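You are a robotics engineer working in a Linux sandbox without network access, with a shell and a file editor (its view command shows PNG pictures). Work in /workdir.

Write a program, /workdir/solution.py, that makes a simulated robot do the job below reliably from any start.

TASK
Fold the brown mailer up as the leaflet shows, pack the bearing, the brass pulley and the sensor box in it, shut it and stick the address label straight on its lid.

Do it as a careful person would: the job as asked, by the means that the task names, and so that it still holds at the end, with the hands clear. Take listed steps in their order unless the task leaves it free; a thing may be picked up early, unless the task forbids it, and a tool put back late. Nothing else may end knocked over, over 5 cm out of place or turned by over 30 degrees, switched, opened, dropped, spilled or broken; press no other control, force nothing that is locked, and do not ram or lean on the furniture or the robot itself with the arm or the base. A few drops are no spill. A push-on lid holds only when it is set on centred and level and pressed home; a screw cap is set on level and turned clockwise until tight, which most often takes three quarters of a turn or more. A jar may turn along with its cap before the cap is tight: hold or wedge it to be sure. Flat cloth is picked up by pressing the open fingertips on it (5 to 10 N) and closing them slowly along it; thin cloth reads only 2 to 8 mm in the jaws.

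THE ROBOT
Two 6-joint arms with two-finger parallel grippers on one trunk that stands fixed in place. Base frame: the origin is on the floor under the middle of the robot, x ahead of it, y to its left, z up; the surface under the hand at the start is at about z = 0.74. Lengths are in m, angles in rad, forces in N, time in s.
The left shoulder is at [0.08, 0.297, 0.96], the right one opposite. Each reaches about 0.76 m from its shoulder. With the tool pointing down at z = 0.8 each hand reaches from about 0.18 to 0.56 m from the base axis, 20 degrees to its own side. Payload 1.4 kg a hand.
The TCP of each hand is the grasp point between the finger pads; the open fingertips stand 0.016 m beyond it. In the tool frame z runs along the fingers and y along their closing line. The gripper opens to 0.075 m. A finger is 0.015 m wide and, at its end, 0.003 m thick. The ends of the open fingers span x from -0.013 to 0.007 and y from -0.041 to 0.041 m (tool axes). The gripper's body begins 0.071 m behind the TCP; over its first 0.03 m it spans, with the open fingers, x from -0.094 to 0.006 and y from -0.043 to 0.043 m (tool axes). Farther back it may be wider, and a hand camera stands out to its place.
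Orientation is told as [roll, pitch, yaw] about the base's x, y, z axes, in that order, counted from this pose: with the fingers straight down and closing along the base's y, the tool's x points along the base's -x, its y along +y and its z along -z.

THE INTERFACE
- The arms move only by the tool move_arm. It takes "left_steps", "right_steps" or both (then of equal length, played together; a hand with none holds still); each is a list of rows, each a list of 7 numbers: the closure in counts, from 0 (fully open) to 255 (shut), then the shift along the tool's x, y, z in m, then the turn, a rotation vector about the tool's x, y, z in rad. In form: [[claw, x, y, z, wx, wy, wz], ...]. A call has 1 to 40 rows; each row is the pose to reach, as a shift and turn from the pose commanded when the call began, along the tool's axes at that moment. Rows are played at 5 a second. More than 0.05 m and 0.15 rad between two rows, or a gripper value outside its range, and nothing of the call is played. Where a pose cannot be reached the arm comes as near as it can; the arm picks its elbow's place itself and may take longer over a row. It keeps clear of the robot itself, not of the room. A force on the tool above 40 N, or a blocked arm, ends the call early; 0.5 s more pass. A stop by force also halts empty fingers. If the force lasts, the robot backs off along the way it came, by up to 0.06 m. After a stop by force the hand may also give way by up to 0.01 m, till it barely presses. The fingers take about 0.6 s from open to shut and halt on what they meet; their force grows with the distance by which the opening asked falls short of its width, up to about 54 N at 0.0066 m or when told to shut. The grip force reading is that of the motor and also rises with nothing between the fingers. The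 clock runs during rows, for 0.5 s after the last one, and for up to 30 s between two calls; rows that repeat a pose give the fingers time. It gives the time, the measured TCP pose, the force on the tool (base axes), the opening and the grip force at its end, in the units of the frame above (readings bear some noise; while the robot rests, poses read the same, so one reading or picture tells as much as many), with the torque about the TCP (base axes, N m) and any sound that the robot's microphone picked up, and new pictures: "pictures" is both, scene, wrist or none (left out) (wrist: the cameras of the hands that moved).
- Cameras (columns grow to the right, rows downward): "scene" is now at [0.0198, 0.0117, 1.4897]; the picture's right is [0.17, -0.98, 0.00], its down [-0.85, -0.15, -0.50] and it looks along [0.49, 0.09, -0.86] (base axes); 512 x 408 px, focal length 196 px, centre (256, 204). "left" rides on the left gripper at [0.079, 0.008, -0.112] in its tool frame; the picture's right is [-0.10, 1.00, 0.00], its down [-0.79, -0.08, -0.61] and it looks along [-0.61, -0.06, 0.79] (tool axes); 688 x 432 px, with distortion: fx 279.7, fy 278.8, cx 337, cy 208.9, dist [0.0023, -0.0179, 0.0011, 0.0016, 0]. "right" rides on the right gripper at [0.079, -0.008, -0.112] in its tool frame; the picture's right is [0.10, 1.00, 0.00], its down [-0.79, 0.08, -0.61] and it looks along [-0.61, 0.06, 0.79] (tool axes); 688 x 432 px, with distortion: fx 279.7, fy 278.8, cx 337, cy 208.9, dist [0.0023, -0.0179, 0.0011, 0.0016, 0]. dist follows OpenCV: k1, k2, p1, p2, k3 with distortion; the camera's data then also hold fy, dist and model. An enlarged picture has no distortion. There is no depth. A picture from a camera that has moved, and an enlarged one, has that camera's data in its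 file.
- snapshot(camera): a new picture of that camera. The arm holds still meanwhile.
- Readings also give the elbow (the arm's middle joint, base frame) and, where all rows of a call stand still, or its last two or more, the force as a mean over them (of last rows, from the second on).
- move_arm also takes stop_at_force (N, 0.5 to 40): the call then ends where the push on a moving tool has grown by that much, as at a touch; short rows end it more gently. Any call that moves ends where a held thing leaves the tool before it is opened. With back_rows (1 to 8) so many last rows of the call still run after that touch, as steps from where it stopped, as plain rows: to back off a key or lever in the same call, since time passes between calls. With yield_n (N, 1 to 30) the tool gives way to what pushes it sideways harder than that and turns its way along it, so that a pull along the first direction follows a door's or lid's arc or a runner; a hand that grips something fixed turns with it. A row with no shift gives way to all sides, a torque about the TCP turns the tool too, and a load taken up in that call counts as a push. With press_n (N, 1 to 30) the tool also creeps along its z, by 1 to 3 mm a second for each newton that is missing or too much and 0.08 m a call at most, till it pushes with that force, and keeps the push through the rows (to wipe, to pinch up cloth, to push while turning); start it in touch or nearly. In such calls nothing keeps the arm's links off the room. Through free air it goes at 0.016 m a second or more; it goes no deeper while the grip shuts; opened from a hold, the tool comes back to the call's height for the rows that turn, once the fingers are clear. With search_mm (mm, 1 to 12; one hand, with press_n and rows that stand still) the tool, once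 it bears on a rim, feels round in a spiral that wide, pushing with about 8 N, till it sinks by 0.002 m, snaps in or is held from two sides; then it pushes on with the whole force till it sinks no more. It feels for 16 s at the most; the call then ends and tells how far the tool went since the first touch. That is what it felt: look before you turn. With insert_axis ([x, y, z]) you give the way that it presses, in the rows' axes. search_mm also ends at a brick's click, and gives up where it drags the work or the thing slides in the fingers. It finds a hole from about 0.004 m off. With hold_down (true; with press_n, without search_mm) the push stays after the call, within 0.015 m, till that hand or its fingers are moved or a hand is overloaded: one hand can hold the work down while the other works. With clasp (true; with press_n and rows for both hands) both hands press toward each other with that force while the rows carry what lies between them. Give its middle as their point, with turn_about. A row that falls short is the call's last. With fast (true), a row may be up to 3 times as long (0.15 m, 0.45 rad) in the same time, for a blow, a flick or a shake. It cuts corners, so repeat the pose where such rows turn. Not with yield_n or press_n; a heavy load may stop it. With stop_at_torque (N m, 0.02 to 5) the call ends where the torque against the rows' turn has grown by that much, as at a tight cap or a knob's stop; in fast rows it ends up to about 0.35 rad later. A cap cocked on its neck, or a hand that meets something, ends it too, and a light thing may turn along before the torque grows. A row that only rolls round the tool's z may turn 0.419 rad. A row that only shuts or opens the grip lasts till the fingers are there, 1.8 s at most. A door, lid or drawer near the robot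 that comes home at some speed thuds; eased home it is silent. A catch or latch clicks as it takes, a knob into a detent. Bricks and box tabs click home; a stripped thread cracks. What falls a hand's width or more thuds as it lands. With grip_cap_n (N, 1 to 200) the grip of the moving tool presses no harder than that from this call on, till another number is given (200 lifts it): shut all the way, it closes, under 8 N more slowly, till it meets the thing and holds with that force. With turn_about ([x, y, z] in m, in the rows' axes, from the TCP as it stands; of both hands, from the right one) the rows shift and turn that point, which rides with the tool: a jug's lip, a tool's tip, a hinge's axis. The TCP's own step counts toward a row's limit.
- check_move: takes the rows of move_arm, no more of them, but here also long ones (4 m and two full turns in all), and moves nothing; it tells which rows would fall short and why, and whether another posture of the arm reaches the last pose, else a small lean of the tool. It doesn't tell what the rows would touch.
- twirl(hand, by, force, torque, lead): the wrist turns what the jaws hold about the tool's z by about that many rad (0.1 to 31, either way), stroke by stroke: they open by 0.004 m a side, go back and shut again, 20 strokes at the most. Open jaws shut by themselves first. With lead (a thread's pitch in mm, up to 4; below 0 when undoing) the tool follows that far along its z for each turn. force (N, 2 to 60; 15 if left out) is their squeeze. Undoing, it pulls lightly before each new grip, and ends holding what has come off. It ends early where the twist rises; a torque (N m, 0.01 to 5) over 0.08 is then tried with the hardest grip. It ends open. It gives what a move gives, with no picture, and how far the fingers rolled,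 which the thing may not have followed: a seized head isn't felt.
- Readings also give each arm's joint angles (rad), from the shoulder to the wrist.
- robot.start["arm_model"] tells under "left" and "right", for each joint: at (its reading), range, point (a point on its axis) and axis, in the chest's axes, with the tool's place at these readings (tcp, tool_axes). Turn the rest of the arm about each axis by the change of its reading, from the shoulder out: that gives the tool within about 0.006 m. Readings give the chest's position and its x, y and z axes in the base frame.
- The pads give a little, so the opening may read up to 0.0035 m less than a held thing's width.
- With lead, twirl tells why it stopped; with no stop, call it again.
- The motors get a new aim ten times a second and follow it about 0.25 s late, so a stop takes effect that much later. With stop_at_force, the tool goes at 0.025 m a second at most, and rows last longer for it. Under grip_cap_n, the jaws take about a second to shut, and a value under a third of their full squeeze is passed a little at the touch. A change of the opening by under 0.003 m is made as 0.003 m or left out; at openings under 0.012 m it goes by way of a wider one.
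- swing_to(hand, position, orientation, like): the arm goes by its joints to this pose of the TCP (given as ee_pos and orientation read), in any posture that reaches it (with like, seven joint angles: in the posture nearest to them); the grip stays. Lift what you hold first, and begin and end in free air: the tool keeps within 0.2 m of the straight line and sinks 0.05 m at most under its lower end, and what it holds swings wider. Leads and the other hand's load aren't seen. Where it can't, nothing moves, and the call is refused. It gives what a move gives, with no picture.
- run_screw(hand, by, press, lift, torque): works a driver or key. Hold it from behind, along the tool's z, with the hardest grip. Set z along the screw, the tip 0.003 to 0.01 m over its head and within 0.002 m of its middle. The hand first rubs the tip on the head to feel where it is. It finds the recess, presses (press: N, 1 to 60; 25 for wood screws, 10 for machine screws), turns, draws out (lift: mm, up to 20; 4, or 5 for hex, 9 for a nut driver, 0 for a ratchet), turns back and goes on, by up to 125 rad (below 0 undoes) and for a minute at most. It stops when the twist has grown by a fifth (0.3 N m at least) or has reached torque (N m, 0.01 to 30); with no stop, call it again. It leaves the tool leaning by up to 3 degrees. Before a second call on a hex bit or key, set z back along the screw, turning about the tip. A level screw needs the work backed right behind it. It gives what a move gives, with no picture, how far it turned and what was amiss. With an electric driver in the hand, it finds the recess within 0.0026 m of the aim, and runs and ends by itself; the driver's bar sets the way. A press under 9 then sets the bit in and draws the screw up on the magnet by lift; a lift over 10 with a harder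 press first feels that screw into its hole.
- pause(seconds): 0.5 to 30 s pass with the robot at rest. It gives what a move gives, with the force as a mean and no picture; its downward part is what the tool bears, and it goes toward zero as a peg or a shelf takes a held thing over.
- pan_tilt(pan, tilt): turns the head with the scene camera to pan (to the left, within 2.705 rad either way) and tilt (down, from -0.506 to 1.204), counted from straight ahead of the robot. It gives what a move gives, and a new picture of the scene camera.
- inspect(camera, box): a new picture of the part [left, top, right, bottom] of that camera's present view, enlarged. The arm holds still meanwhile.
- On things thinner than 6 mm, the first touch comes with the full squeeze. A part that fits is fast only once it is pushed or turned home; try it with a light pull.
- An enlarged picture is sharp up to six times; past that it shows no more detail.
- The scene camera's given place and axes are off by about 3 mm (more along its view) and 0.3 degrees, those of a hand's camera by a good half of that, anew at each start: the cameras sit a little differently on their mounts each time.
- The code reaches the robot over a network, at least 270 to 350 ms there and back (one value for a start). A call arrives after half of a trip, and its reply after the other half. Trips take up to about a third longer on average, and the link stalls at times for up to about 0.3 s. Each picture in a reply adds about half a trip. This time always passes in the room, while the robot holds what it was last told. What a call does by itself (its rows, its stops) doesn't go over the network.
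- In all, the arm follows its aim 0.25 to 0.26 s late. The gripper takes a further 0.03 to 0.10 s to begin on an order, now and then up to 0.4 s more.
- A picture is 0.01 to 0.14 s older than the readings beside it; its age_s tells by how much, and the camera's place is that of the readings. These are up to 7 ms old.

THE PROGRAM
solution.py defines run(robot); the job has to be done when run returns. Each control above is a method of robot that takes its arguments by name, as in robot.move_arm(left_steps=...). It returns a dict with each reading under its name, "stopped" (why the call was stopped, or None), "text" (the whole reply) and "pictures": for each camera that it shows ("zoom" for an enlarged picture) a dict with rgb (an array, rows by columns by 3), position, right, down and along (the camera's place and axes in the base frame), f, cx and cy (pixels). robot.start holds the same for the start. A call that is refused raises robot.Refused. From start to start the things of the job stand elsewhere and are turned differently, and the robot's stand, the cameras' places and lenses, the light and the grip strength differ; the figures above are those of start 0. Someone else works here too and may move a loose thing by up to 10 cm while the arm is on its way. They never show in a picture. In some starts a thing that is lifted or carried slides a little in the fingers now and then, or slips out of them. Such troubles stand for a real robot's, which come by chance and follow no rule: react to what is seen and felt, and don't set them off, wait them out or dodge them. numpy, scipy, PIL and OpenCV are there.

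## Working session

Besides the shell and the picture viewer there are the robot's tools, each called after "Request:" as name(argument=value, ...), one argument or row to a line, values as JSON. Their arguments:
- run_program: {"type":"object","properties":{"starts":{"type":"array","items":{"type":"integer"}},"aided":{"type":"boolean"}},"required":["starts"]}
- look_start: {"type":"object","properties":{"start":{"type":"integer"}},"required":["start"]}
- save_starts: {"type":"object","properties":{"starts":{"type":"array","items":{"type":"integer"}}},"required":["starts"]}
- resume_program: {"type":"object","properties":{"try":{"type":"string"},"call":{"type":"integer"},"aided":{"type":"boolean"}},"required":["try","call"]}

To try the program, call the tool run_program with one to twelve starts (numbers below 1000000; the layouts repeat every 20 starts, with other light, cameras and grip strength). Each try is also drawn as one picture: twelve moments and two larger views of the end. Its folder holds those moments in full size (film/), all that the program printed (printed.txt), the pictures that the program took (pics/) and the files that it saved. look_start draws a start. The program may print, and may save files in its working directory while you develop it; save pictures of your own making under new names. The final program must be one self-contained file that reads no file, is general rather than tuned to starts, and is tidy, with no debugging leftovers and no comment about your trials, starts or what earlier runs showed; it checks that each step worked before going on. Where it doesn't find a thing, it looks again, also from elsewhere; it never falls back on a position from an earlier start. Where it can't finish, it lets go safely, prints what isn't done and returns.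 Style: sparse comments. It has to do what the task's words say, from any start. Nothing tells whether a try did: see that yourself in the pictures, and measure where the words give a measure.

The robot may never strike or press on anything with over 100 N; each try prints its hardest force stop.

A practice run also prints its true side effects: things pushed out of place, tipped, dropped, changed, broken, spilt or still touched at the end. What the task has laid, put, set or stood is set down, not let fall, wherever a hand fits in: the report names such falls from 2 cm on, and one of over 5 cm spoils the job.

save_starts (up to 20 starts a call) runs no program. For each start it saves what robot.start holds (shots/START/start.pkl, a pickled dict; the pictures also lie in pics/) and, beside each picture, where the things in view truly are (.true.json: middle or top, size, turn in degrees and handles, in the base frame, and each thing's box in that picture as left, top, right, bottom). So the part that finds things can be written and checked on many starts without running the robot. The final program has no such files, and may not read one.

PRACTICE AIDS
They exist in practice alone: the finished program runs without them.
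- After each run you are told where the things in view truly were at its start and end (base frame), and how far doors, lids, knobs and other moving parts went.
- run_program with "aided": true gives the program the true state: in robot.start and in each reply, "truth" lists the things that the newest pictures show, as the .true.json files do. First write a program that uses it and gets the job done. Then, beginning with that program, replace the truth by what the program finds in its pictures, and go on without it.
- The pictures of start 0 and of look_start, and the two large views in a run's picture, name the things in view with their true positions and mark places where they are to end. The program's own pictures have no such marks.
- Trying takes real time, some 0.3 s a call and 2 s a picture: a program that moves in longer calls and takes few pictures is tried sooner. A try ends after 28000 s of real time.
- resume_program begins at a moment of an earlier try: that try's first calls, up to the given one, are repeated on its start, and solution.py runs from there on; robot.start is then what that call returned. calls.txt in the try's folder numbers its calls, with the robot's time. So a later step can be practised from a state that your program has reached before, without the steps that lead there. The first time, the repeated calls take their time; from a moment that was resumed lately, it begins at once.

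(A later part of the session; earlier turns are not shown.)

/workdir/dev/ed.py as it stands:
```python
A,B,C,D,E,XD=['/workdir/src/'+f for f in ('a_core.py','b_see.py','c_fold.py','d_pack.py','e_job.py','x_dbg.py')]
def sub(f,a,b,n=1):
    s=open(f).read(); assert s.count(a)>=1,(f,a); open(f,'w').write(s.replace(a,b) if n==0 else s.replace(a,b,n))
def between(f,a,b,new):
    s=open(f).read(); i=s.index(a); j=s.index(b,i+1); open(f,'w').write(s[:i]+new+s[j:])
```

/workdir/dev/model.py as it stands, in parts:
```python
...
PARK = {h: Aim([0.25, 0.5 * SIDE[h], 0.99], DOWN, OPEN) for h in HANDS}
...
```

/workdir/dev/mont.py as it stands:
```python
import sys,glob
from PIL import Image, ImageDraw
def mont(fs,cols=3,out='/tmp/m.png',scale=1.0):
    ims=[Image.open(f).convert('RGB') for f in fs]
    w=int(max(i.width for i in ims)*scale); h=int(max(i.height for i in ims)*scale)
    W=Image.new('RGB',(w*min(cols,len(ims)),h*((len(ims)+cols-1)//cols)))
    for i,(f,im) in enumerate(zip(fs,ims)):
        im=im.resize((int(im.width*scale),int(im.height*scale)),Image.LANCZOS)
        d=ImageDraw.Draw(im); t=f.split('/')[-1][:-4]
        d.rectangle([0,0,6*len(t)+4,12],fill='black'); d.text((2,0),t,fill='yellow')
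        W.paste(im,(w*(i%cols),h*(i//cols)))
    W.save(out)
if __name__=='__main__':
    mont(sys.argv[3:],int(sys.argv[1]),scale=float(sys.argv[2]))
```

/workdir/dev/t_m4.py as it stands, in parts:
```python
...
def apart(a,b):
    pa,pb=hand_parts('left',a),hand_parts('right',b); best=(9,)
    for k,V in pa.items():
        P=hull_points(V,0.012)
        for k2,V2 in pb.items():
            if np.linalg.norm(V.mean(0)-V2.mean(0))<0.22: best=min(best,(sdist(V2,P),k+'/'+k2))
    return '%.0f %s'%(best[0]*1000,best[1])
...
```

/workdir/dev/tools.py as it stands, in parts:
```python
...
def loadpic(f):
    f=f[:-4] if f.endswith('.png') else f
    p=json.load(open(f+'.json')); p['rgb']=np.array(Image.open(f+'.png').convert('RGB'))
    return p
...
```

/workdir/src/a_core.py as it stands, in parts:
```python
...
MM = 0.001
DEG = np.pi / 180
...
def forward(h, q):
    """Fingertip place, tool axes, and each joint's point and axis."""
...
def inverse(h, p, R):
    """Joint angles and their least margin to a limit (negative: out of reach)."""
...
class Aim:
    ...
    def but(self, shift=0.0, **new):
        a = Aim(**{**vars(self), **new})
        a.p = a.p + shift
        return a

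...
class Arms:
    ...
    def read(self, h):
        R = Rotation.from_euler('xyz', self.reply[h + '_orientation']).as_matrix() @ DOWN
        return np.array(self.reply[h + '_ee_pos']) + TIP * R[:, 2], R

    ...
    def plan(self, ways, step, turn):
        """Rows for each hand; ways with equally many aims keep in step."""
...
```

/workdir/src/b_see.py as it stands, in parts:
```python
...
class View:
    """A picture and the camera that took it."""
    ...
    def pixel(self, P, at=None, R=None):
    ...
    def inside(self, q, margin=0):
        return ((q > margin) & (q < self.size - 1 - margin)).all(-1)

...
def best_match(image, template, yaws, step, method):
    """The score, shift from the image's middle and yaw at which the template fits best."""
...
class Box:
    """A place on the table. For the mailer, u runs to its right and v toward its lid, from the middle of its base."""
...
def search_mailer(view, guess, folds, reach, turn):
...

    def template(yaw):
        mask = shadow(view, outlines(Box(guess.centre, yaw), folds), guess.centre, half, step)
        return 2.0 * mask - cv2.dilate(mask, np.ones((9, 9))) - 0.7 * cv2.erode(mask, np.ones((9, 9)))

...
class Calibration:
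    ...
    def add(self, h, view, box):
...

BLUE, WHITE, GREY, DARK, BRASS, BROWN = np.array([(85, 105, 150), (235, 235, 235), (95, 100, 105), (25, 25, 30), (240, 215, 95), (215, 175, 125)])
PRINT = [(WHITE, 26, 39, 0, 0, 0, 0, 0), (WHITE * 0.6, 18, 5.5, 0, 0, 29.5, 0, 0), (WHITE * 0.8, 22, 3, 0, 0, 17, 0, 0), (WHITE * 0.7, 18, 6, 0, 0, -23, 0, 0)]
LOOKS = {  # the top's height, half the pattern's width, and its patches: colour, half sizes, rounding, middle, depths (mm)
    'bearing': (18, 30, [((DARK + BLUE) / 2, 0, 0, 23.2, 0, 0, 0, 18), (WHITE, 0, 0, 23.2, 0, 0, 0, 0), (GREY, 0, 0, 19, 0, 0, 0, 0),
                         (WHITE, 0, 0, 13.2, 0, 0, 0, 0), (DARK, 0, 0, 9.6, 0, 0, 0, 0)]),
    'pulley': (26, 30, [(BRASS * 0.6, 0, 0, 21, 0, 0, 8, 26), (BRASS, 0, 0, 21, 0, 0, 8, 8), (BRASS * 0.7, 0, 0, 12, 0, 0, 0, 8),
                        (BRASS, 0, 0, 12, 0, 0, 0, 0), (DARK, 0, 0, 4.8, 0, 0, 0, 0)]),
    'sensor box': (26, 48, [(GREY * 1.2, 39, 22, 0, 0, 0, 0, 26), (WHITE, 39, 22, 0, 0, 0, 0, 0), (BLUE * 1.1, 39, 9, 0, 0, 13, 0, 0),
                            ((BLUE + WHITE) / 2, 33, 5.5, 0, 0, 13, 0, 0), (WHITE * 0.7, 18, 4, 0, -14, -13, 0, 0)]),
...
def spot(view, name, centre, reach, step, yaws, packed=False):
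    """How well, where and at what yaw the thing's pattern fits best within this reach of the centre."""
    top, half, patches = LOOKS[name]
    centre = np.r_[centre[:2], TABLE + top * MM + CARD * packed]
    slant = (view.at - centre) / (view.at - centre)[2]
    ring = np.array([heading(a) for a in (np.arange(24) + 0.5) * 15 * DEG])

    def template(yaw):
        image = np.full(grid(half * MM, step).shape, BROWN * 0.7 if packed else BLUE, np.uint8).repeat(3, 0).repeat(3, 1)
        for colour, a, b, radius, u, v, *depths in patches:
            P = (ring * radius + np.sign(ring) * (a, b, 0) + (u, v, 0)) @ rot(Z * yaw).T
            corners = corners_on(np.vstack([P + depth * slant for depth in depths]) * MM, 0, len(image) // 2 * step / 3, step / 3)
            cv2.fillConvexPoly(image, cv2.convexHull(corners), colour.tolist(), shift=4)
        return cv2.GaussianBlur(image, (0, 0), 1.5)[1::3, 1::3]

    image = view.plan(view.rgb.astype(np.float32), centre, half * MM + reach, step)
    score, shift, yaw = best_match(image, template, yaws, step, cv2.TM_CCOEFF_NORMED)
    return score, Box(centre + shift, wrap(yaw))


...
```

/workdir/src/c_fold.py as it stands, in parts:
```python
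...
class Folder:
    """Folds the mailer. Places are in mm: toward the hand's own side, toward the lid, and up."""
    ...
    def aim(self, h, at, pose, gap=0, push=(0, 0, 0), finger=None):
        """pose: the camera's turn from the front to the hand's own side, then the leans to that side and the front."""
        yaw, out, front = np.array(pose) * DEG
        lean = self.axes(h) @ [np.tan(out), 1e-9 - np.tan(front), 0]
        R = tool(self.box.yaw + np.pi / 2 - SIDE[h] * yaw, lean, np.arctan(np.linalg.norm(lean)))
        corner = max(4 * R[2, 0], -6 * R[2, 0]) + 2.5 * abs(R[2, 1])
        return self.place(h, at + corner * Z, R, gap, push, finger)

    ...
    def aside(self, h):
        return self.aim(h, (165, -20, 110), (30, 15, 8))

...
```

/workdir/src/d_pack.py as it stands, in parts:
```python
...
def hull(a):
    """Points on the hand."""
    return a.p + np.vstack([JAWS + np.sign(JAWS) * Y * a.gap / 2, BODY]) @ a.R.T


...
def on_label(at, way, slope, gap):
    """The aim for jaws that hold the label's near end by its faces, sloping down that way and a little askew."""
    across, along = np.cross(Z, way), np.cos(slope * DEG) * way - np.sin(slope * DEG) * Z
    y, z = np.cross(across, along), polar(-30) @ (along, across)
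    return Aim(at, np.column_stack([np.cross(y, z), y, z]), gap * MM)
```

View /tmp/m.png

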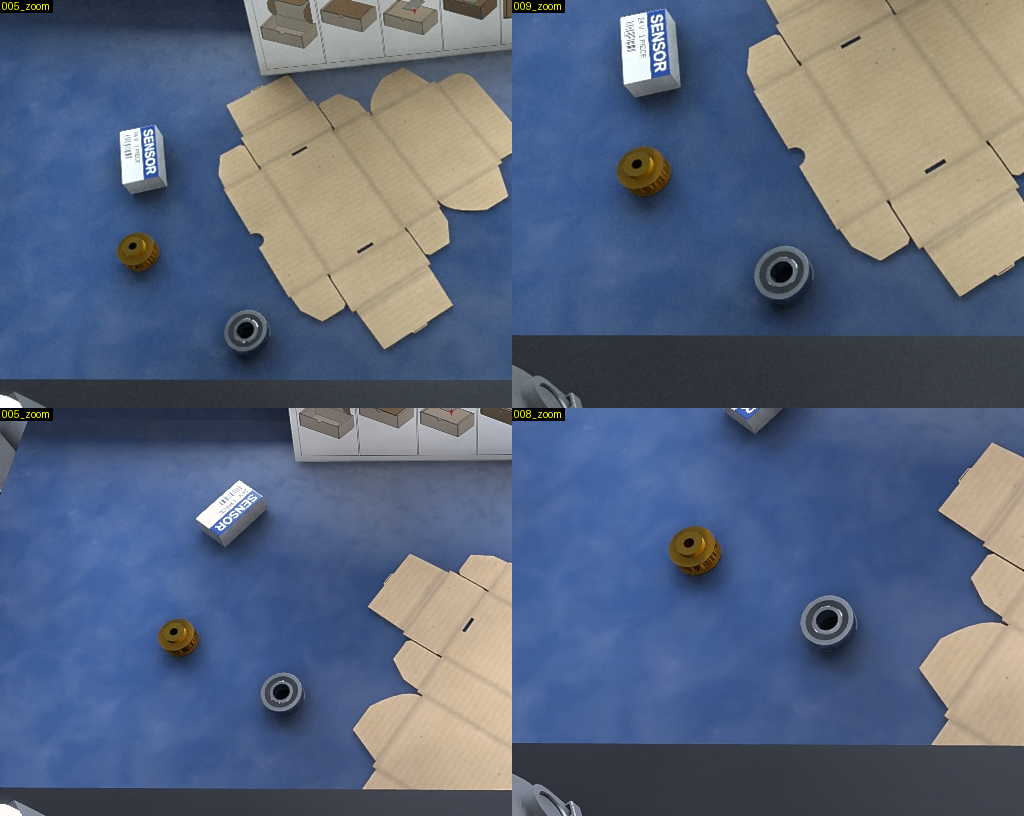

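```bash
cd /workdir && ls shots | tr '\n' ' '; cat dev/lib.py | head -40; cat runs/088_start64/pics/005_zoom.json; ls shots/4 shots/4/pics; python3 - <<'E'
import json
d=json.load(open('/workdir/shots/4/pics/000_scene.true.json'))
print(str(d)[:600])
E
ls -d runs/*/pics/005_zoom.png | wc -l
```

```text
0 1 10 11 12 13 14 15 16 17 18 19 2 3 4 5 6 7 8 9 import sys,glob,pickle,json,time
sys.path.insert(0,'/workdir/dev')
from tools import loadpic
from PIL import Image
exec(''.join(open('/workdir/src/'+f).read() for f in ('a_core.py','b_see.py')))
np.set_printoptions(linewidth=200,suppress=True)
{"position": [0.017, -0.0, 1.4861], "right": [-0.0001, -1.0, 0.0], "down": [-0.8914, 0.0001, -0.4533], "along": [0.4533, 0.0, -0.8914], "f": 682.8, "cx": 447.3, "cy": 211.0, "age_s": 0.041}shots/4:
pics
start.pkl

shots/4/pics:
000_left.json
000_left.png
000_left.true.json
000_right.json
000_right.png
000_right.true.json
000_scene.json
000_scene.png
000_scene.true.json
{'time_s': 0.0, 'things': [{'name': 'brown mailer', 'centre': [0.414, 0.144, 0.741], 'size': [0.176, 0.103, 0.003], 'yaw': -146.0, 'tilt': 0, 'foot_top_z': [0.74, 0.743], 'box': [196, 171, 247, 223]}, {'name': 'bearing', 'centre': [0.24, 0.222, 0.749], 'size': [0.047, 0.047, 0.018], 'yaw': 39.0, 'tilt': 0, 'foot_top_z': [0.74, 0.758], 'box': [181, 234, 198, 250]}, {'name': 'brown mailer inside', 'top': [0.416, 0.141, 0.743], 'size': [0.132, 0.076], 'yaw': -146.0}, {'name': 'brass pulley', 'centre': [0.338, 0.364, 0.753], 'size': [0.042, 0.042, 0.026], 'yaw': -146.0, 'tilt': 0, 'foot_top_z': [0
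40
```

```bash
cd /workdir && cat > dev/t_part.py <<'E'
exec(open('/workdir/dev/lib.py').read())
import re
TN={'bearing':'bearing','pulley':'brass pulley','sensor box':'sensor box'}
def truth(k):
    T={}
    for c in ('scene','left','right'):
        for t in json.load(open(f'/workdir/shots/{k%20}/pics/000_{c}.true.json'))['things']: T[t['name']]=t
    return T
def seek(view,name,centre,reach,packed=False):
    turning = name not in ('bearing', 'pulley')
    place = spot(view, name, centre, reach, 0.002, np.arange(0, 360, 10 if turning else 360) * DEG, packed)[1]
    return spot(view, name, place.centre, 0.008, 0.0007, place.yaw + (np.arange(-7, 8) * DEG if turning else np.zeros(1)), packed)
done=set()
for f in sorted(glob.glob('/workdir/runs/0[6-9]*/pics/005_zoom.png')):
    k=int(re.search(r'start(\d+)',f)[1])
    if k in done: continue
    p=loadpic(f)
    if abs(p['f']-680)>60: continue
    done.add(k); v=View(p,0.25); T=truth(k); o='%3d'%k
    for name in ('bearing','pulley'):
        if TN[name] not in T: o+=' | ?'; continue
        c=np.array(T[TN[name]]['centre'])
        s,pl=seek(v,name,c,0.02)
        # best false
        rgb=v.rgb.copy(); q=v.pixel(c); w=View({**p,'rgb':cv2.circle(rgb.copy(),tuple(int(x) for x in q),34,np.median(rgb.reshape(-1,3),0).tolist(),-1)},0.25)
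        s2,p2=seek(w,name,np.array([0.45,0.24]),0.29)
        o+=' | %s %.2f err %s false %.2f'%(name,s,np.round((pl.centre-c)[:2]*1000),s2)
    print(o)
E
python3 dev/t_part.py
```

```text
  1 | bearing 0.00 err [-28. -28.] false 0.00 | pulley 0.00 err [-28. -28.] false 0.00
 22 | bearing 0.00 err [-28. -28.] false 0.00 | pulley 0.00 err [-28. -28.] false 0.00
 34 | bearing 0.00 err [-28. -28.] false 0.00 | pulley 0.00 err [-28. -28.] false 0.00
 37 | bearing 0.00 err [-28. -28.] false 0.00 | pulley 0.00 err [-28. -28.] false 0.00
 25 | bearing 0.00 err [-28. -28.] false 0.24 | pulley 0.00 err [-28. -28.] false 0.61
 41 | bearing 0.00 err [-28. -28.] false 0.23 | pulley 0.00 err [-28. -28.] false 0.53
 42 | bearing 0.00 err [-28. -28.] false 0.20 | pulley 0.00 err [-28. -28.] false 0.54
 43 | bearing 0.00 err [-28. -28.] false 0.19 | pulley 0.00 err [-28. -28.] false 0.55
 45 | bearing 0.00 err [-28. -28.] false 0.24 | pulley 0.00 err [-28. -28.] false 0.60
 46 | bearing 0.00 err [-28. -28.] false 0.23 | pulley 0.00 err [-28. -28.] false 0.50
 47 | bearing 0.00 err [-28. -28.] false 0.26 | pulley 0.00 err [-28. -28.] false 0.55
 44 | bearing 0.90 err [-1.  5.] false 0.25 | pulley 0.77 err [0. 7.] false 0.63
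 48 | bearing 0.91 err [-5.  2.] false 0.31 | pulley 0.80 err [-5.  2.] false 0.56
 49 | bearing 0.95 err [-1.  3.] false 0.29 | pulley 0.82 err [-1.  3.] false 0.46
 50 | bearing 0.91 err [ 6. -3.] false 0.29 | pulley 0.70 err [ 5. -1.] false 0.57
 51 | bearing 0.92 err [-1.  5.] false 0.26 | pulley 0.65 err [1. 5.] false 0.49
 60 | bearing 0.94 err [-3.  3.] false 0.30 | pulley 0.86 err [-2.  3.] false 0.61
 61 | bearing 0.94 err [ 2. -2.] false 0.30 | pulley 0.86 err [ 3. -2.] false 0.59
 62 | bearing 0.92 err [3. 1.] false 0.30 | pulley 0.78 err [3. 3.] false 0.54
 63 | bearing 0.92 err [3. 5.] false 0.20 | pulley 0.79 err [4. 5.] false 0.61
 64 | bearing 0.80 err [ 1. -1.] false 0.23 | pulley 0.54 err [ 0. -1.] false 0.57
 65 | bearing 0.91 err [-5. -1.] false 0.32 | pulley 0.84 err [-3. -1.] false 0.52
 66 | bearing 0.94 err [-3. -1.] false 0.29 | pulley 0.66 err [ 0. -1.] false 0.56
 67 | bearing 0.88 err [-1. -2.] false 0.26 | pulley 0.51 err [ 0. -2.] false 0.49
 69 | bearing 0.93 err [-5. -5.] false 0.29 | pulley 0.86 err [-5. -6.] false 0.45
 71 | bearing 0.94 err [6. 5.] false 0.31 | pulley 0.83 err [6. 5.] false 0.50
 73 | bearing 0.94 err [5. 4.] false 0.22 | pulley 0.85 err [5. 5.] false 0.60
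 76 | bearing 0.77 err [ 4. -5.] false 0.34 | pulley 0.79 err [ 5. -5.] false 0.57
```

```bash
cd /workdir && cat > /tmp/e.py <<'E'
exec(open('/workdir/dev/ed.py').read())
sub(B,"""    image = view.plan(view.rgb.astype(np.float32), centre, half * MM + reach, step)
    score""","""    image = tint(view.plan(view.rgb.astype(np.float32), centre, half * MM + reach, step))
    score""")
sub(B,"return cv2.GaussianBlur(image, (0, 0), 1.5)[1::3, 1::3]","return tint(cv2.GaussianBlur(image, (0, 0), 1.5)[1::3, 1::3].astype(np.float32))")
sub(B,"""    def template(yaw):
        image = np.full""","""    def tint(rgb):
        return rgb if name != 'pulley' else np.dstack([((rgb[..., 1] - rgb[..., 2]) / (rgb[..., 1] + rgb[..., 2] + 25)), rgb[..., 0] / 900])

    def template(yaw):
        image = np.full""")
sub(B,"(240, 215, 95)","(170, 125, 30)")
E
python3 /tmp/e.py; sed -i 's/if abs(p\[.f.\]-680)>60: continue/if abs(p["f"]-680)>60 or k<44 or k in (45,46,47): continue/' dev/t_part.py; sed -i "s/for name in ('bearing','pulley'):/for name in ('pulley',):/" dev/t_part.py; python3 dev/t_part.py | cut -c1-60 | paste - -; grep -n "pulley" runs/088_start6[1-3]/log.txt | cut -c1-120; ls runs/088_start63/pics | grep -E "_left.png|zoom.png" | tr '\n' ' '
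```

```text
 44 | pulley 0.93 err [0. 7.] false 0.73	 48 | pulley 0.82 err [-5.  3.] false 0.61
 49 | pulley 0.89 err [-1.  3.] false 0.50	 50 | pulley 0.94 err [ 6. -1.] false 0.71
 51 | pulley 0.93 err [0. 5.] false 0.65	 60 | pulley 0.90 err [-2.  3.] false 0.75
 61 | pulley 0.86 err [ 3. -1.] false 0.69	 62 | pulley 0.80 err [3. 3.] false 0.65
 63 | pulley 0.92 err [5. 6.] false 0.73	 64 | pulley 0.93 err [ 0. -1.] false 0.81
 65 | pulley 0.85 err [-2.  0.] false 0.70	 66 | pulley 0.58 err [-7. -3.] false 0.64
 67 | pulley 0.93 err [-1. -3.] false 0.79	 69 | pulley 0.87 err [-4. -5.] false 0.50
 71 | pulley 0.85 err [7. 6.] false 0.70	 73 | pulley 0.89 err [6. 6.] false 0.76
 76 | pulley 0.94 err [ 5. -5.] false 0.75	
runs/088_start61/log.txt:3:  6 pulley 0.86 (489 276) err(3 -2) tilt 0 
runs/088_start61/log.txt:20: 37 pulley 1.04 (489 276) err(3 -2) tilt 0 
runs/088_start61/log.txt:122:210 pulley 0.80 (491 273) err(5 -5) tilt 0 space 46 grip [ 0.   23.    0.    0.08]
runs/088_start61/log.txt:130:229 pulley 0.73 (392 -44) err(2 -3) tilt 0 at [ 38. -17.]
runs/088_start61/log.txt:131:== pulley: call 230 sim 607 real 1304
runs/088_start62/log.txt:3:  6 pulley 0.78 (483 243) err(2 3) tilt 0 
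runs/088_start62/log.txt:11: 13 pulley 0.71 (483 243) err(2 3) tilt 0 space 18 grip [ 0.   15.    0.    0.08]
runs/088_start62/log.txt:20: 40 pulley 0.90 (564 299) err(4 2) tilt 0 
runs/088_start62/log.txt:129:226 pulley 0.64 (563 297) err(3 0) tilt 0 space 47 grip [ 0.   23.    0.    0.08]
runs/088_start62/log.txt:137:246 pulley 0.50 (394 -39) err(0 1) tilt 0 at [ 39. -19.]
runs/088_start62/log.txt:138:== pulley: call 247 sim 633 real 1327
runs/088_start63/log.txt:3:  6 pulley 0.78 (407 313) err(4 5) tilt 0 
runs/088_start63/log.txt:11: 12 pulley 0.69 (401 315) err(-2 7) tilt 0 space 60 grip [ 0.   15.    0.    0.08]
runs/088_start63/log.txt:16: 25 pulley 0.98 (431 381) err(4 5) tilt 0 
runs/088_start63/log.txt:115:197 pulley 0.58 (428 381) err(1 5) tilt 0 space 52 grip [ 0.   23.    0.    0.08]
runs/088_start63/log.txt:123:216 pulley 0.59 (386 -33) err(2 5) tilt 0 at [ 36. -17.]
runs/088_start63/log.txt:124:== pulley: call 217 sim 567 real 1322
000_left.png 003_zoom.png 004_zoom.png 005_zoom.png 007_zoom.png 010_left.png 012_left.png 013_left.png 017_left.png 031_zoom.png 032_zoom.png 034_zoom.png 037_zoom.png 050_zoom.png 053_left.png 055_left.png 056_left.png 059_zoom.png 068_zoom.png 071_zoom.png 080_zoom.png 096_zoom.png 102_zoom.png 106_zoom.png 120_zoom.png 125_zoom.png 131_zoom.png 133_zoom.png 138_zoom.png 140_zoom.png 146_zoom.png 148_zoom.png 150_zoom.png 154_zoom.png 156_zoom.png 159_zoom.png 163_zoom.png 177_zoom.png 183_zoom.png 185_zoom.png 190_zoom.png 193_zoom.png 195_zoom.png 197_zoom.png 199_zoom.png 207_zoom.png 212_left.png 231_zoom.png 232_zoom.png 237_left.png 256_zoom.png 257_zoom.png 260_left.png 278_zoom.png 279_zoom.png 287_zoom.png 292_zoom.png 306_zoom.png 311_zoom.png 313_zoom.png 315_zoom.png 319_zoom.png 322_zoom.png 337_zoom.png 344_zoom.png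 352_zoom.png 353_zoom.png 
```

```bash
cd /workdir && cat > dev/t_part2.py <<'E'
exec(open('/workdir/dev/t_part.py').read().split('done=set()')[0])
tiles=[];done=set()
for f in sorted(glob.glob('/workdir/runs/0[6-9]*/pics/005_zoom.png')):
    k=int(re.search(r'start(\d+)',f)[1]); p=loadpic(f)
    if k in done or abs(p["f"]-680)>60 or k<44 or k in (45,46,47): continue
    done.add(k); v=View(p,0.25); c=np.array(truth(k)['brass pulley']['centre']); q=v.pixel(c).astype(int)
    t=v.rgb[max(0,q[1]-30):q[1]+30,max(0,q[0]-30):q[0]+30]; t=cv2.resize(t,(160,160),interpolation=cv2.INTER_CUBIC); cv2.putText(t,str(k),(2,14),0,0.5,(255,255,255))
    im=cv2.GaussianBlur(v.rgb.astype(np.float32),(0,0),1); yel=(im[...,1]-im[...,2])/(im[...,1]+im[...,2]+25)
    b=v.pixel(np.array(truth(k)['brown mailer']['centre'])).astype(int)
    print(k,'pulley',np.round(np.percentile(yel[q[1]-10:q[1]+10,q[0]-10:q[0]+10],[10,50,90]),2),'card p99',np.round(np.percentile(yel,[90,99]),2))
    tiles.append(t)
while len(tiles)%6: tiles.append(np.zeros_like(tiles[0]))
Image.fromarray(np.vstack([np.hstack(tiles[i:i+6]) for i in range(0,len(tiles),6)])).save('/tmp/m.png')
E
python3 dev/t_part2.py
```

```text
44 pulley [0.38 0.42 0.51] card p99 [0.12 0.13]
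48 pulley [0.15 0.19 0.37] card p99 [0.09 0.09]
49 pulley [0.27 0.29 0.42] card p99 [0.02 0.13]
50 pulley [0.36 0.41 0.5 ] card p99 [0.1  0.11]
51 pulley [0.37 0.45 0.59] card p99 [0.11 0.12]
60 pulley [0.31 0.35 0.47] card p99 [0.13 0.14]
61 pulley [0.24 0.28 0.4 ] card p99 [0.08 0.09]
62 pulley [0.15 0.26 0.39] card p99 [0.1 0.1]
63 pulley [0.38 0.42 0.46] card p99 [0.14 0.15]
64 pulley [0.35 0.4  0.56] card p99 [0.1  0.11]
65 pulley [0.2  0.23 0.38] card p99 [0.08 0.09]
66 pulley [0.   0.04 0.22] card p99 [0.1  0.11]
67 pulley [0.32 0.38 0.54] card p99 [0.07 0.08]
69 pulley [0.22 0.25 0.29] card p99 [0.01 0.1 ]
71 pulley [0.22 0.34 0.46] card p99 [0.09 0.09]
73 pulley [0.27 0.35 0.46] card p99 [0.09 0.1 ]
76 pulley [0.36 0.42 0.46] card p99 [0.14 0.15]
```

View /tmp/m.png

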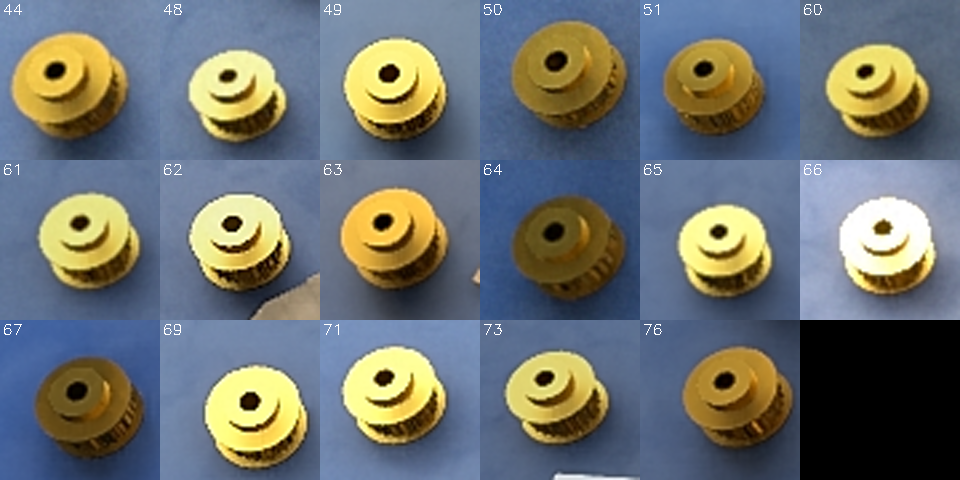

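```bash
cd /workdir && cat > /tmp/e.py <<'E'
exec(open('/workdir/dev/ed.py').read())
sub(B,"""    image = tint(view.plan(view.rgb.astype(np.float32), centre, half * MM + reach, step))
    score, shift, yaw = best_match(image, template, yaws, step, cv2.TM_CCOEFF_NORMED)
""","""    image = view.plan(view.rgb.astype(np.float32), centre, half * MM + reach, step)
    score, shift, yaw = max((best_match(image, functools.partial(template, patches), yaws, step, cv2.TM_CCOEFF_NORMED)
                             for patches in patterns), key=lambda f: f[0])
""")
sub(B,"return tint(cv2.GaussianBlur(image, (0, 0), 1.5)[1::3, 1::3].astype(np.float32))","return cv2.GaussianBlur(image, (0, 0), 1.5)[1::3, 1::3]")
sub(B,"""    def tint(rgb):
        return rgb if name != 'pulley' else np.dstack([((rgb[..., 1] - rgb[..., 2]) / (rgb[..., 1] + rgb[..., 2] + 25)), rgb[..., 0] / 900])

    def template(yaw):
        image = np.full""","""    def template(patches, yaw):
        image = np.full""")
sub(B,"top, half, patches = LOOKS[name]","top, half, *patterns = LOOKS[name]")
between(B,"BLUE, WHITE, GREY, DARK, BRASS","PRINT = ","""BLUE, WHITE, GREY, DARK, BROWN = np.array([(85, 105, 150), (235, 235, 235), (95, 100, 105), (25, 25, 30), (215, 175, 125)])
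BRASS = np.array([[(105, 85, 35), (95, 65, 15)], [(185, 140, 55), (125, 85, 25)], [(245, 230, 120), (140, 110, 35)], [(255, 255, 230), (185, 150, 70)]])
""")
between(B,"    'pulley': (26, 30,","    'sensor box': (26, 48","""    'pulley': (26, 30, *([(side, 0, 0, 21, 0, 0, 8, 26), (top, 0, 0, 21, 0, 0, 8, 8), (side, 0, 0, 12, 0, 0, 0, 8),
                          (top, 0, 0, 12, 0, 0, 0, 0), (DARK, 0, 0, 4.8, 0, 0, 0, 0)] for top, side in BRASS)),
""")
sub(B,"half the pattern's width, and its patches: colour","half the pattern's width, and its patches in each light: colour")
E
python3 /tmp/e.py; sed -n '/^BLUE/,/^def find_leaflet/p' src/b_see.py | head -50; python3 dev/t_part.py | cut -c1-60 | paste - -
```

```text
BLUE, WHITE, GREY, DARK, BROWN = np.array([(85, 105, 150), (235, 235, 235), (95, 100, 105), (25, 25, 30), (215, 175, 125)])
BRASS = np.array([[(105, 85, 35), (95, 65, 15)], [(185, 140, 55), (125, 85, 25)], [(245, 230, 120), (140, 110, 35)], [(255, 255, 230), (185, 150, 70)]])
PRINT = [(WHITE, 26, 39, 0, 0, 0, 0, 0), (WHITE * 0.6, 18, 5.5, 0, 0, 29.5, 0, 0), (WHITE * 0.8, 22, 3, 0, 0, 17, 0, 0), (WHITE * 0.7, 18, 6, 0, 0, -23, 0, 0)]
LOOKS = {  # the top's height, half the pattern's width, and its patches in each light: colour, half sizes, rounding, middle, depths (mm)
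    'bearing': (18, 30, [((DARK + BLUE) / 2, 0, 0, 23.2, 0, 0, 0, 18), (WHITE, 0, 0, 23.2, 0, 0, 0, 0), (GREY, 0, 0, 19, 0, 0, 0, 0),
                         (WHITE, 0, 0, 13.2, 0, 0, 0, 0), (DARK, 0, 0, 9.6, 0, 0, 0, 0)]),
    'pulley': (26, 30, *([(side, 0, 0, 21, 0, 0, 8, 26), (top, 0, 0, 21, 0, 0, 8, 8), (side, 0, 0, 12, 0, 0, 0, 8),
                          (top, 0, 0, 12, 0, 0, 0, 0), (DARK, 0, 0, 4.8, 0, 0, 0, 0)] for top, side in BRASS)),
    'sensor box': (26, 48, [(GREY * 1.2, 39, 22, 0, 0, 0, 0, 26), (WHITE, 39, 22, 0, 0, 0, 0, 0), (BLUE * 1.1, 39, 9, 0, 0, 13, 0, 0),
                            ((BLUE + WHITE) / 2, 33, 5.5, 0, 0, 13, 0, 0), (WHITE * 0.7, 18, 4, 0, -14, -13, 0, 0)]),
    'label': (75, 58, [((GREY + DARK) / 2, 59, 53, 0, 0, 47, 0, 75), (GREY, 59, 53, 0, 0, 47, 0, 0), (WHITE * 0.8, 50, 4, 0, 0, -12, 0, 0), *PRINT]),
    'stuck label': (54, 46, [(BROWN, 70, 70, 0, 0, 0, 0, 0), *PRINT])}
LEAFLET = 0.19


def spot(view, name, centre, reach, step, yaws, packed=False):
    """How well, where and at what yaw the thing's pattern fits best within this reach of the centre."""
    top, half, *patterns = LOOKS[name]
    centre = np.r_[centre[:2], TABLE + top * MM + CARD * packed]
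    slant = (view.at - centre) / (view.at - centre)[2]
    ring = np.array([heading(a) for a in (np.arange(24) + 0.5) * 15 * DEG])

    def template(patches, yaw):
        image = np.full(grid(half * MM, step).shape, BROWN * 0.7 if packed else BLUE, np.uint8).repeat(3, 0).repeat(3, 1)
        for colour, a, b, radius, u, v, *depths in patches:
            P = (ring * radius + np.sign(ring) * (a, b, 0) + (u, v, 0)) @ rot(Z * yaw).T
            corners = corners_on(np.vstack([P + depth * slant for depth in depths]) * MM, 0, len(image) // 2 * step / 3, step / 3)
            cv2.fillConvexPoly(image, cv2.convexHull(corners), colour.tolist(), shift=4)
        return cv2.GaussianBlur(image, (0, 0), 1.5)[1::3, 1::3]

    image = view.plan(view.rgb.astype(np.float32), centre, half * MM + reach, step)
    score, shift, yaw = max((best_match(image, functools.partial(template, patches), yaws, step, cv2.TM_CCOEFF_NORMED)
                             for patches in patterns), key=lambda f: f[0])
    return score, Box(centre + shift, wrap(yaw))


def find_leaflet(view):
 44 | pulley 0.85 err [-1.  7.] false 0.60	 48 | pulley 0.85 err [-5.  2.] false 0.54
 49 | pulley 0.85 err [-1.  3.] false 0.45	 50 | pulley 0.88 err [ 5. -1.] false 0.61
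 51 | pulley 0.87 err [0. 5.] false 0.66	 60 | pulley 0.88 err [-2.  3.] false 0.70
 61 | pulley 0.89 err [ 3. -2.] false 0.66	 62 | pulley 0.84 err [3. 3.] false 0.61
 63 | pulley 0.80 err [4. 5.] false 0.72	 64 | pulley 0.92 err [ 0. -1.] false 0.59
 65 | pulley 0.88 err [-3. -1.] false 0.56	 66 | pulley 0.80 err [ 1. -1.] false 0.58
 67 | pulley 0.92 err [-1. -2.] false 0.71	 69 | pulley 0.90 err [-5. -6.] false 0.46
 71 | pulley 0.87 err [6. 5.] false 0.69	 73 | pulley 0.88 err [5. 5.] false 0.74
 76 | pulley 0.86 err [ 5. -5.] false 0.54	
```

```bash
cd /workdir && cat > dev/t_part3.py <<'E'
exec(open('/workdir/dev/t_part.py').read().split('done=set()')[0])
import os
for d in sorted(glob.glob('/workdir/runs/088*')):
    L=open(d+'/log.txt').read()
    m=re.findall(r'(\d+) (bearing|pulley|sensor box) [\d.]+ \((-?\d+) (-?\d+)\).* at \[',L)
    if len(m)<3: continue
    calls=open(d+'/calls.txt').read()
    zs=[f for f in sorted(glob.glob(d+'/pics/*_zoom.png')) if loadpic(f)['f']>1100]
    pos={n:np.array([int(x),int(y),0])/1000 for _,n,x,y in m}
    o=d[-2:]
    for f in zs:
        v=View(loadpic(f),0.25)
        if not v.inside(v.pixel(pos['pulley']+Z*0.76),60) or int(os.path.basename(f)[:3])<225: continue
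        r=[spot(v,n,pos[n],0.015,0.001,np.array([0,np.pi])+(0 if n!='sensor box' else 0),True)[0] for n in ('bearing','pulley')]
        o+=' | %s %.2f %.2f'%(os.path.basename(f)[:3],*r)
    print(o[:150])
E
python3 dev/t_part3.py
```

```text
61 | 245 0.54 0.30 | 270 0.51 0.69 | 294 0.53 0.70 | 307 0.47 0.49 | 322 0.43 0.29 | 327 0.23 0.53 | 329 0.18 0.59 | 331 0.19 0.60 | 352 0.13 0.43 | 3
62 | 226 0.06 0.42 | 228 0.05 0.43 | 230 0.05 0.44 | 232 0.05 0.38 | 263 0.54 0.24 | 288 0.44 0.44 | 313 0.46 0.45 | 326 0.47 0.43 | 337 0.49 0.33 | 3
63 | 232 0.57 0.21 | 257 0.42 0.54 | 279 0.43 0.54 | 292 0.42 0.48 | 306 0.46 0.27 | 311 0.22 0.36 | 313 0.14 0.35 | 315 0.14 0.34 | 337 0.20 0.53 | 3
66 | 252 0.61 0.32 | 275 0.46 0.70 | 302 0.47 0.70 | 315 0.54 0.57 | 327 0.56 0.24 | 333 0.24 0.34 | 335 0.24 0.29 | 337 0.24 0.29 | 378 0.20 0.48
69 | 249 0.65 0.18 | 281 0.42 0.70 | 303 0.44 0.71 | 316 0.40 0.57 | 330 0.47 0.43 | 335 0.19 0.36 | 337 0.13 0.28 | 340 0.22 0.28 | 366 0.18 0.39 | 3
71 | 251 0.63 0.24 | 274 0.48 0.69 | 303 0.49 0.70 | 316 0.49 0.55 | 330 0.46 0.38 | 335 0.22 0.46 | 337 0.18 0.51 | 339 0.19 0.57 | 361 0.18 0.37 | 3
73 | 253 0.58 0.31 | 277 0.46 0.68 | 300 0.48 0.69 | 313 0.45 0.53 | 327 0.45 0.40 | 332 0.21 0.44 | 334 0.21 0.27 | 336 0.21 0.35 | 355 0.12 0.57 | 3
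```

```bash
cd /workdir && cat dev/t_m4.py | head -40; grep -B3 -A1 "40 N" runs/088_start71/log.txt runs/088_start73/log.txt | cut -c1-200; grep -B2 -A2 "robot's body" runs/088_start73/log.txt | cut -c1-200; ls runs/088_start61/pics | tail -22 | grep png | tr '\n' ' '
```

```text
from t_m2 import *
exec(open('model.py').read())
def apart(a,b):
    pa,pb=hand_parts('left',a),hand_parts('right',b); best=(9,)
    for k,V in pa.items():
        P=hull_points(V,0.012)
        for k2,V2 in pb.items():
            if np.linalg.norm(V.mean(0)-V2.mean(0))<0.22: best=min(best,(sdist(V2,P),k+'/'+k2))
    return '%.0f %s'%(best[0]*1000,best[1])
def trunk(h,a):
    P=hull(Aim(*C.command(h,a),a.gap)); return min(s.distance(P) for s in TRUNK)*1000
if __name__=='__main__':
  for bx in ((.30,.07,-82),(.355,.03,-90)):
    f=Folder(None,Box(bx[:2],bx[2]*DEG)); print(bx)
    for lp in ((50,32,-4),(60,34,-4),(70,34,0)):
        L=f.hold('left',36,-24,lp,21)[-1]
        for pose in ((-5,7,4),(-5,7,-4),(-5,7,-10),(0,7,-10)):
            a0=f.aim('right',(144,-72,-3),pose,70,(0,0,-4),X); a1=f.aim('right',(85+32,-72,36),pose,70,(-5,0,0),X)
            print(' ',lp,'%.0f'%trunk('left',L),pose,'trunk %.0f %.0f'%(trunk('right',a0),trunk('right',a1)),'hands',apart(L,a0),'|',apart(L,a1), '| ear',apart(L,f.on_ear('right',64)),'| wall',apart(L,f.on_wall('right',76,34)))
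    print('  ear',[round(trunk('right',f.on_ear('right',t,min(7.5,t/3)))) for t in (0,20,40,64)],'wall',[round(trunk('right',a)) for a in (f.on_wall('right',15,70).but(-f.box.v*0.012),f.on_wall('right',20,70,(5,1)),f.on_wall('right',50,50,(4,2)))])
runs/088_start71/log.txt- 55 look (364 26 -89) seen 0.92 err(5 4 0.2) front=-0 right front ear=-0 | 
runs/088_start71/log.txt- 55 [148] space 9:
runs/088_start71/log.txt- 57 [159] edge: r(94 -70 8) e(-4 -1 -2) g70 F(5 1 -1) l(42 -25 2) e(6 -1 -4) g0 F(0 1 23)
runs/088_start71/log.txt:!! stopped in row 11 (left hand): the force on the tool passed its limit at 40 N (the reading 10 of 15 []
runs/088_start71/log.txt- 60 [170] ear pinched: r(92 -85 16) e(-4 2 2) g0 F(0 -2 0) l(42 -23 3) e(6 1 -3) g0 F(0 2 20)
--
runs/088_start73/log.txt-121 [374] top bent: r(79 -26 42) e(9 1 -1) g70 F(2 0 2) fw=88 rbe=85 rfe=88 riw=30 rlw=3.4 rwt=106
runs/088_start73/log.txt-123 [377] top free: r(165 -22 112) e(0 -2 -1) g73 F(3 -6 0)
runs/088_start73/log.txt-124 look (424 126 -90) seen 0.67 err(3 3 0.2) right top=43 | fw=88 lbe=-10 rfe=88 riw=14 rlw=3.4 rwt=55
runs/088_start73/log.txt:!! stopped in row 4 (right hand): the force on the tool passed its limit at 40 N (the reading 3 of 18 []
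runs/088_start73/log.txt-127 [389] side up: r(58 -26 74) e(-2 -2 6) g75 F(6 -1 1)
 36 look (384 8 1) seen 0.90 err(4 3 0.2)  | 
 36 [104] cage 20 turn -91 of -91 [(array([-138,   58]), (-40, -8)), (array([138, -58]), (0, 22))]:
!!  19 of 22 ["left : row 21 (row 21: the arm would meet the robot's body; short by 0.008 m and 0.0 rad)"]
 41 [118] landed: l(150 68 -1) e(-2 -4 -2) g0 F(1 0 1) r(151 -73 4) e(-1 -1 1) g0 F(2 0 4)
 42 [120] seated: l(133 50 -1) e(-5 -8 0) g0 F(3 1 1) r(141 -62 4) e(3 -4 0) g0 F(6 -2 1)
335_zoom.png 336_right.png 339_zoom.png 343_right.png 347_right.png 349_right.png 352_zoom.png 359_zoom.png 366_zoom.png 367_zoom.png 369_scene.png 
```

```bash
cd /workdir/dev && cat model.py | head -60; cat > t_m5.py <<'E'
from t_m4 import *
def links(h,a):
    q=inverse(h,a.p,a.R)[0]; P=forward(h,q)[2]
    return {n:np.linspace(P[i],P[i+1],12) for n,i in (('upper',1),('fore',2),('hand',3))}
def gapl(a,b):
    A,B=links('left',a),links('right',b); A['hull']=hull(a); B['hull']=hull(b)
    R={'upper':.045,'fore':.04,'hand':.035,'hull':0}
    return min((round(1000*(np.linalg.norm(A[i][:,None]-B[j][None],axis=-1).min()-R[i]-R[j])),i,j) for i in A for j in B)
f=Folder(None,Box((0.447,0.017),-90*DEG)); way=f.box.v; far=f.box.at(18,41,54)
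def at(slope,gap=0,back=0):
    a = on_label(far + 0.069 * (np.sin(slope * DEG) * Z - np.cos(slope * DEG) * way) - way * back * MM, way, 24, gap)
    return a.but(-a.R[:, 1] * gap * MM / 2)
for n,r in (('high',at(29).but(Z*0.04)),('12',at(12)),('back',at(12,12,40))):
    print(n,np.round(inverse('right',r.p,r.R)[0],2),np.round(forward('right',inverse('right',r.p,r.R)[0])[2][2:5],2).tolist())
    for m,l in (('aside',f.aside('left')),('pin',f.aim('left',(-18,22,54),(90,33,-5))),('pin60',f.aim('left',(-18,22,114),(90,33,-5))),('via',f.aim('left',(120,40,130),(90,33,-5))),('pin b',f.aim('left',(-18,22,54),(100,30,-15))),('park',PARK['left'])):
        print('   ',m,gapl(l,r),apart(l,r),'%.2f'%inverse('left',l.p,l.R)[1])
E
python3 t_m5.py
```

```text
"""Offline clearance checker."""
from scipy.spatial import ConvexHull
def _box(x,y,h): return [(a,b,c) for a in x for b in y for c in h]
def _cyl(c,axis,r,l0,l1,n=10):
    axis=unit(axis); e=unit(np.cross(axis,[0.3,0.5,0.8])); f=np.cross(axis,e)
    return np.array([np.array(c)+axis*l+r*(e*np.cos(t)+f*np.sin(t)) for l in (l0,l1) for t in np.linspace(0,2*np.pi,n,endpoint=False)])
def hand_parts(h,a):
    g=a.gap*500; parts={}
    for s in (-1,1):
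        L=[((-4,6),2.5,0),((-27,6),6.5,26),((-63,8),20,60),((-94,9),25,69),((-94,9),25,76)]
        for k in range(4):
            parts['f%d%+d'%(k,s)]=sum([_box(x,(s*g,s*(g+t)),(hh,)) for x,t,hh in L[k:k+2]],[])
    parts['body']=_box((-94,6),(-43,43),(76,98))
    parts['motor']=_cyl((-44,0,0),(0,0,1),29,98,210)
    parts['cam']=_box((68,97),(-14,14),(114,142))
    parts['stalk']=_box((-20,70),(-4,4),(120,130))
    out={k:a.p+(np.array(v,float)*[1,1,-1]*MM)@a.R.T for k,v in parts.items()}
    q=inverse(h,a.p,a.R)[0]; _,_,P,ax=forward(h,q)
    out['j5']=_cyl(P[4],ax[4],0.033,-0.04,0.085)
    out['link']=_cyl(P[3],P[4]-P[3],0.04,-0.03,0.09)
    out['fore']=_cyl(P[2],P[3]-P[2],0.045,0,0.25)
    return out
def hull_points(V,step=0.006):
    H=ConvexHull(V); out=[V]
    for s in H.simplices:
        for i in range(3):
            a,b=V[s[i]],V[s[(i+1)%3]]; n=int(np.linalg.norm(b-a)/step)
            if n: out.append(a+(b-a)*np.linspace(0,1,n+2)[1:-1,None])
    return np.vstack(out)
def sdist(V,P):
    E=ConvexHull(V).equations
    return (P@E[:,:3].T+E[:,3]).max(1).min()
def fill(poly,step=3.0):
    poly=np.array(poly,np.float32); lo,hi=poly.min(0),poly.max(0)
    G=[(x,y) for x in np.arange(lo[0],hi[0],step*1.5) for y in np.arange(lo[1],hi[1],step*1.5) if cv2.pointPolygonTest(poly,(float(x),float(y)),False)>=0]
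    for a,b in zip(poly,np.roll(poly,-1,0)):
        G+=[a+(b-a)*t for t in np.linspace(0,1,int(np.linalg.norm(b-a)/step)+2)]
    return np.c_[np.array(G),np.full(len(G),1.3)]
def _m(p,su,sv): return [(u*su,v*sv) for u,v in p]
_ear=[(85,55.2),(129.5,55.2),(133.3,59.5),(133.3,87.5),(107.5,102),(85,103.5)]
_wing=[(77,107.5),(80.5,107.5),(92.8,112.9),(100.8,119.5),(110.5,131.5),(122,150.9),(122,183),(77,199)]
def _rect(u0,u1,v0,v1): return [(u0,v0),(u1,v0),(u1,v1),(u0,v1)]
PAN={'front':(None,(0,-51.5),(-1,0),_rect(-86,86,-105.7,-51.5)),'back':(None,(0,51.5),(1,0),_rect(-86,86,51.5,104.5)),
     'lid':('back',(0,104.5),(1,0),_rect(-78,78,104.5,204.5)),'flap':('lid',(0,204.5),(1,0),[(-73,204.5),(73,204.5),(73,235),(58,252),(-58,252),(-73,235)])}
for n,s in (('r',1),('l',-1)):
    PAN[n+'fe']=('front',(85*s,0),(0,-s),_m(_ear,s,-1)); PAN[n+'be']=('back',(85*s,0),(0,-s),_m(_ear,s,1))
    PAN[n+'wing']=('lid',(77*s,0),(0,-s),_m(_wing,s,1))
    PAN[n+'out']=(None,(88.3*s,0),(0,-s),_m(_rect(88.3,141.5,-53.5,53.5),s,1))
    PAN[n+'top']=(n+'out',(141.5*s,0),(0,-s),_m(_rect(141.5,148,-50,50),s,1))
    PAN[n+'in']=(n+'top',(148*s,0),(0,-s),_m(_rect(148,200.5,-48,48),s,1))
PTS={k:fill(v[3]) for k,v in PAN.items()}
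def panels(box,ang):
    out={}
    for k in PAN:
        P=PTS[k]; j=k
        while j:
            par,c,ax,_=PAN[j]; c=np.array([*c,1.3])
            P=(P-c)@rot(np.array([*ax,0])*ang.get(j,0)*DEG).T+c; j=par
        out[k]=box.centre+P@box.R.T*MM
    return out
high [ 1.05  1.14  0.96  1.16 -1.21 -0.09] [[0.19, -0.07, 1.07], [0.31, 0.14, 1.0], [0.3, 0.13, 0.92]]
    aside (44, 'hull', 'hull') 9 f1-1/f2-1 0.75
    pin (15, 'hull', 'hull') 8 body/f0-1 0.48
    pin60 (35, 'hull', 'hull') 23 cam/f2-1 0.36
    via (62, 'hull', 'hull') 31 body/f2-1 0.39
    pin b (-1, 'fore', 'fore') -2 fore/fore 0.17Traceback (most recent call last):
  File "/workdir/dev/t_m5.py", line 16, in <module>
    print('   ',m,gapl(l,r),apart(l,r),'%.2f'%inverse('left',l.p,l.R)[1])
                            ~~~~~^^^^^
  File "/workdir/dev/t_m4.py", line 9, in apart
    return '%.0f %s'%(best[0]*1000,best[1])
                                   ~~~~^^^
IndexError: tuple index out of range
```

```bash
cd /workdir && P=runs/088_start61/pics; python3 dev/mont.py 3 0.7 $P/339_zoom.png $P/343_right.png $P/347_right.png $P/349_right.png $P/352_zoom.png $P/359_zoom.png $P/366_zoom.png $P/367_zoom.png $P/007_zoom.png
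```

```text
Traceback (most recent call last):
  File "/workdir/dev/mont.py", line 14, in <module>
    mont(sys.argv[3:],int(sys.argv[1]),scale=float(sys.argv[2]))
    ~~~~^^^^^^^^^^^^^^^^^^^^^^^^^^^^^^^^^^^^^^^^^^^^^^^^^^^^^^^^
  File "/workdir/dev/mont.py", line 4, in mont
    ims=[Image.open(f).convert('RGB') for f in fs]
         ~~~~~~~~~~^^^
FileNotFoundError: [Errno 2] No such file or directory: 'runs/088_start61/pics/007_zoom.png'
```

View /tmp/m.png

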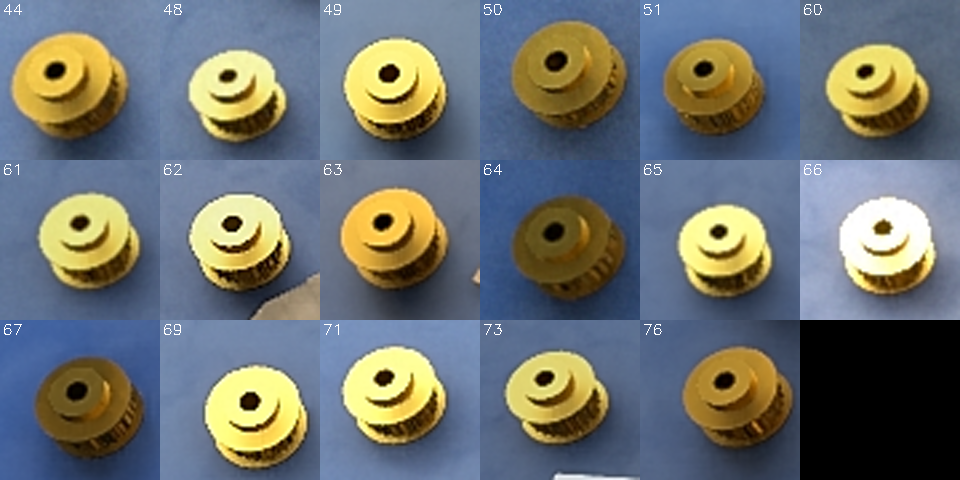

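```bash
cd /workdir/dev && sed -i "s/best=(9,)/best=(9,'-')/" t_m4.py && python3 t_m5.py; cd ..; P=runs/088_start61/pics; python3 dev/mont.py 3 0.7 $P/339_zoom.png $P/343_right.png $P/347_right.png $P/349_right.png $P/352_zoom.png $P/359_zoom.png $P/366_zoom.png $P/367_zoom.png $P/006_zoom.png
```

```text
high [ 1.05  1.14  0.96  1.16 -1.21 -0.09] [[0.19, -0.07, 1.07], [0.31, 0.14, 1.0], [0.3, 0.13, 0.92]]
    aside (44, 'hull', 'hull') 9 f1-1/f2-1 0.75
    pin (15, 'hull', 'hull') 8 body/f0-1 0.48
    pin60 (35, 'hull', 'hull') 23 cam/f2-1 0.36
    via (62, 'hull', 'hull') 31 body/f2-1 0.39
    pin b (-1, 'fore', 'fore') -2 fore/fore 0.17
    park (206, 'upper', 'fore') 9000 - 0.11
12 [ 1.07  1.26  0.98  1.06 -1.21 -0.05] [[0.19, -0.06, 1.04], [0.3, 0.14, 0.94], [0.3, 0.13, 0.86]]
    aside (53, 'hull', 'fore') 27 f0+1/f2-1 0.75
    pin (42, 'hull', 'hull') 27 cam/body 0.48
    pin60 (62, 'hull', 'hull') 55 f1-1/body 0.36
    via (80, 'hull', 'hull') 45 f0-1/body 0.39
    pin b (44, 'hull', 'hull') 33 f0-1/f0+1 0.17
    park (202, 'upper', 'fore') 9000 - 0.11
back [ 1.14  1.23  1.03  1.21 -1.19  0.13] [[0.17, -0.06, 1.05], [0.27, 0.15, 0.94], [0.26, 0.13, 0.87]]
    aside (69, 'hull', 'fore') 15 f0-1/f2-1 0.75
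    pin (70, 'hull', 'hull') 51 cam/body 0.48
    pin60 (85, 'hull', 'hull') 69 cam/body 0.36
    via (108, 'hull', 'hull') 63 f0-1/body 0.39
    pin b (41, 'upper', 'fore') 47 fore/fore 0.17
    park (169, 'upper', 'fore') 9000 - 0.11
```

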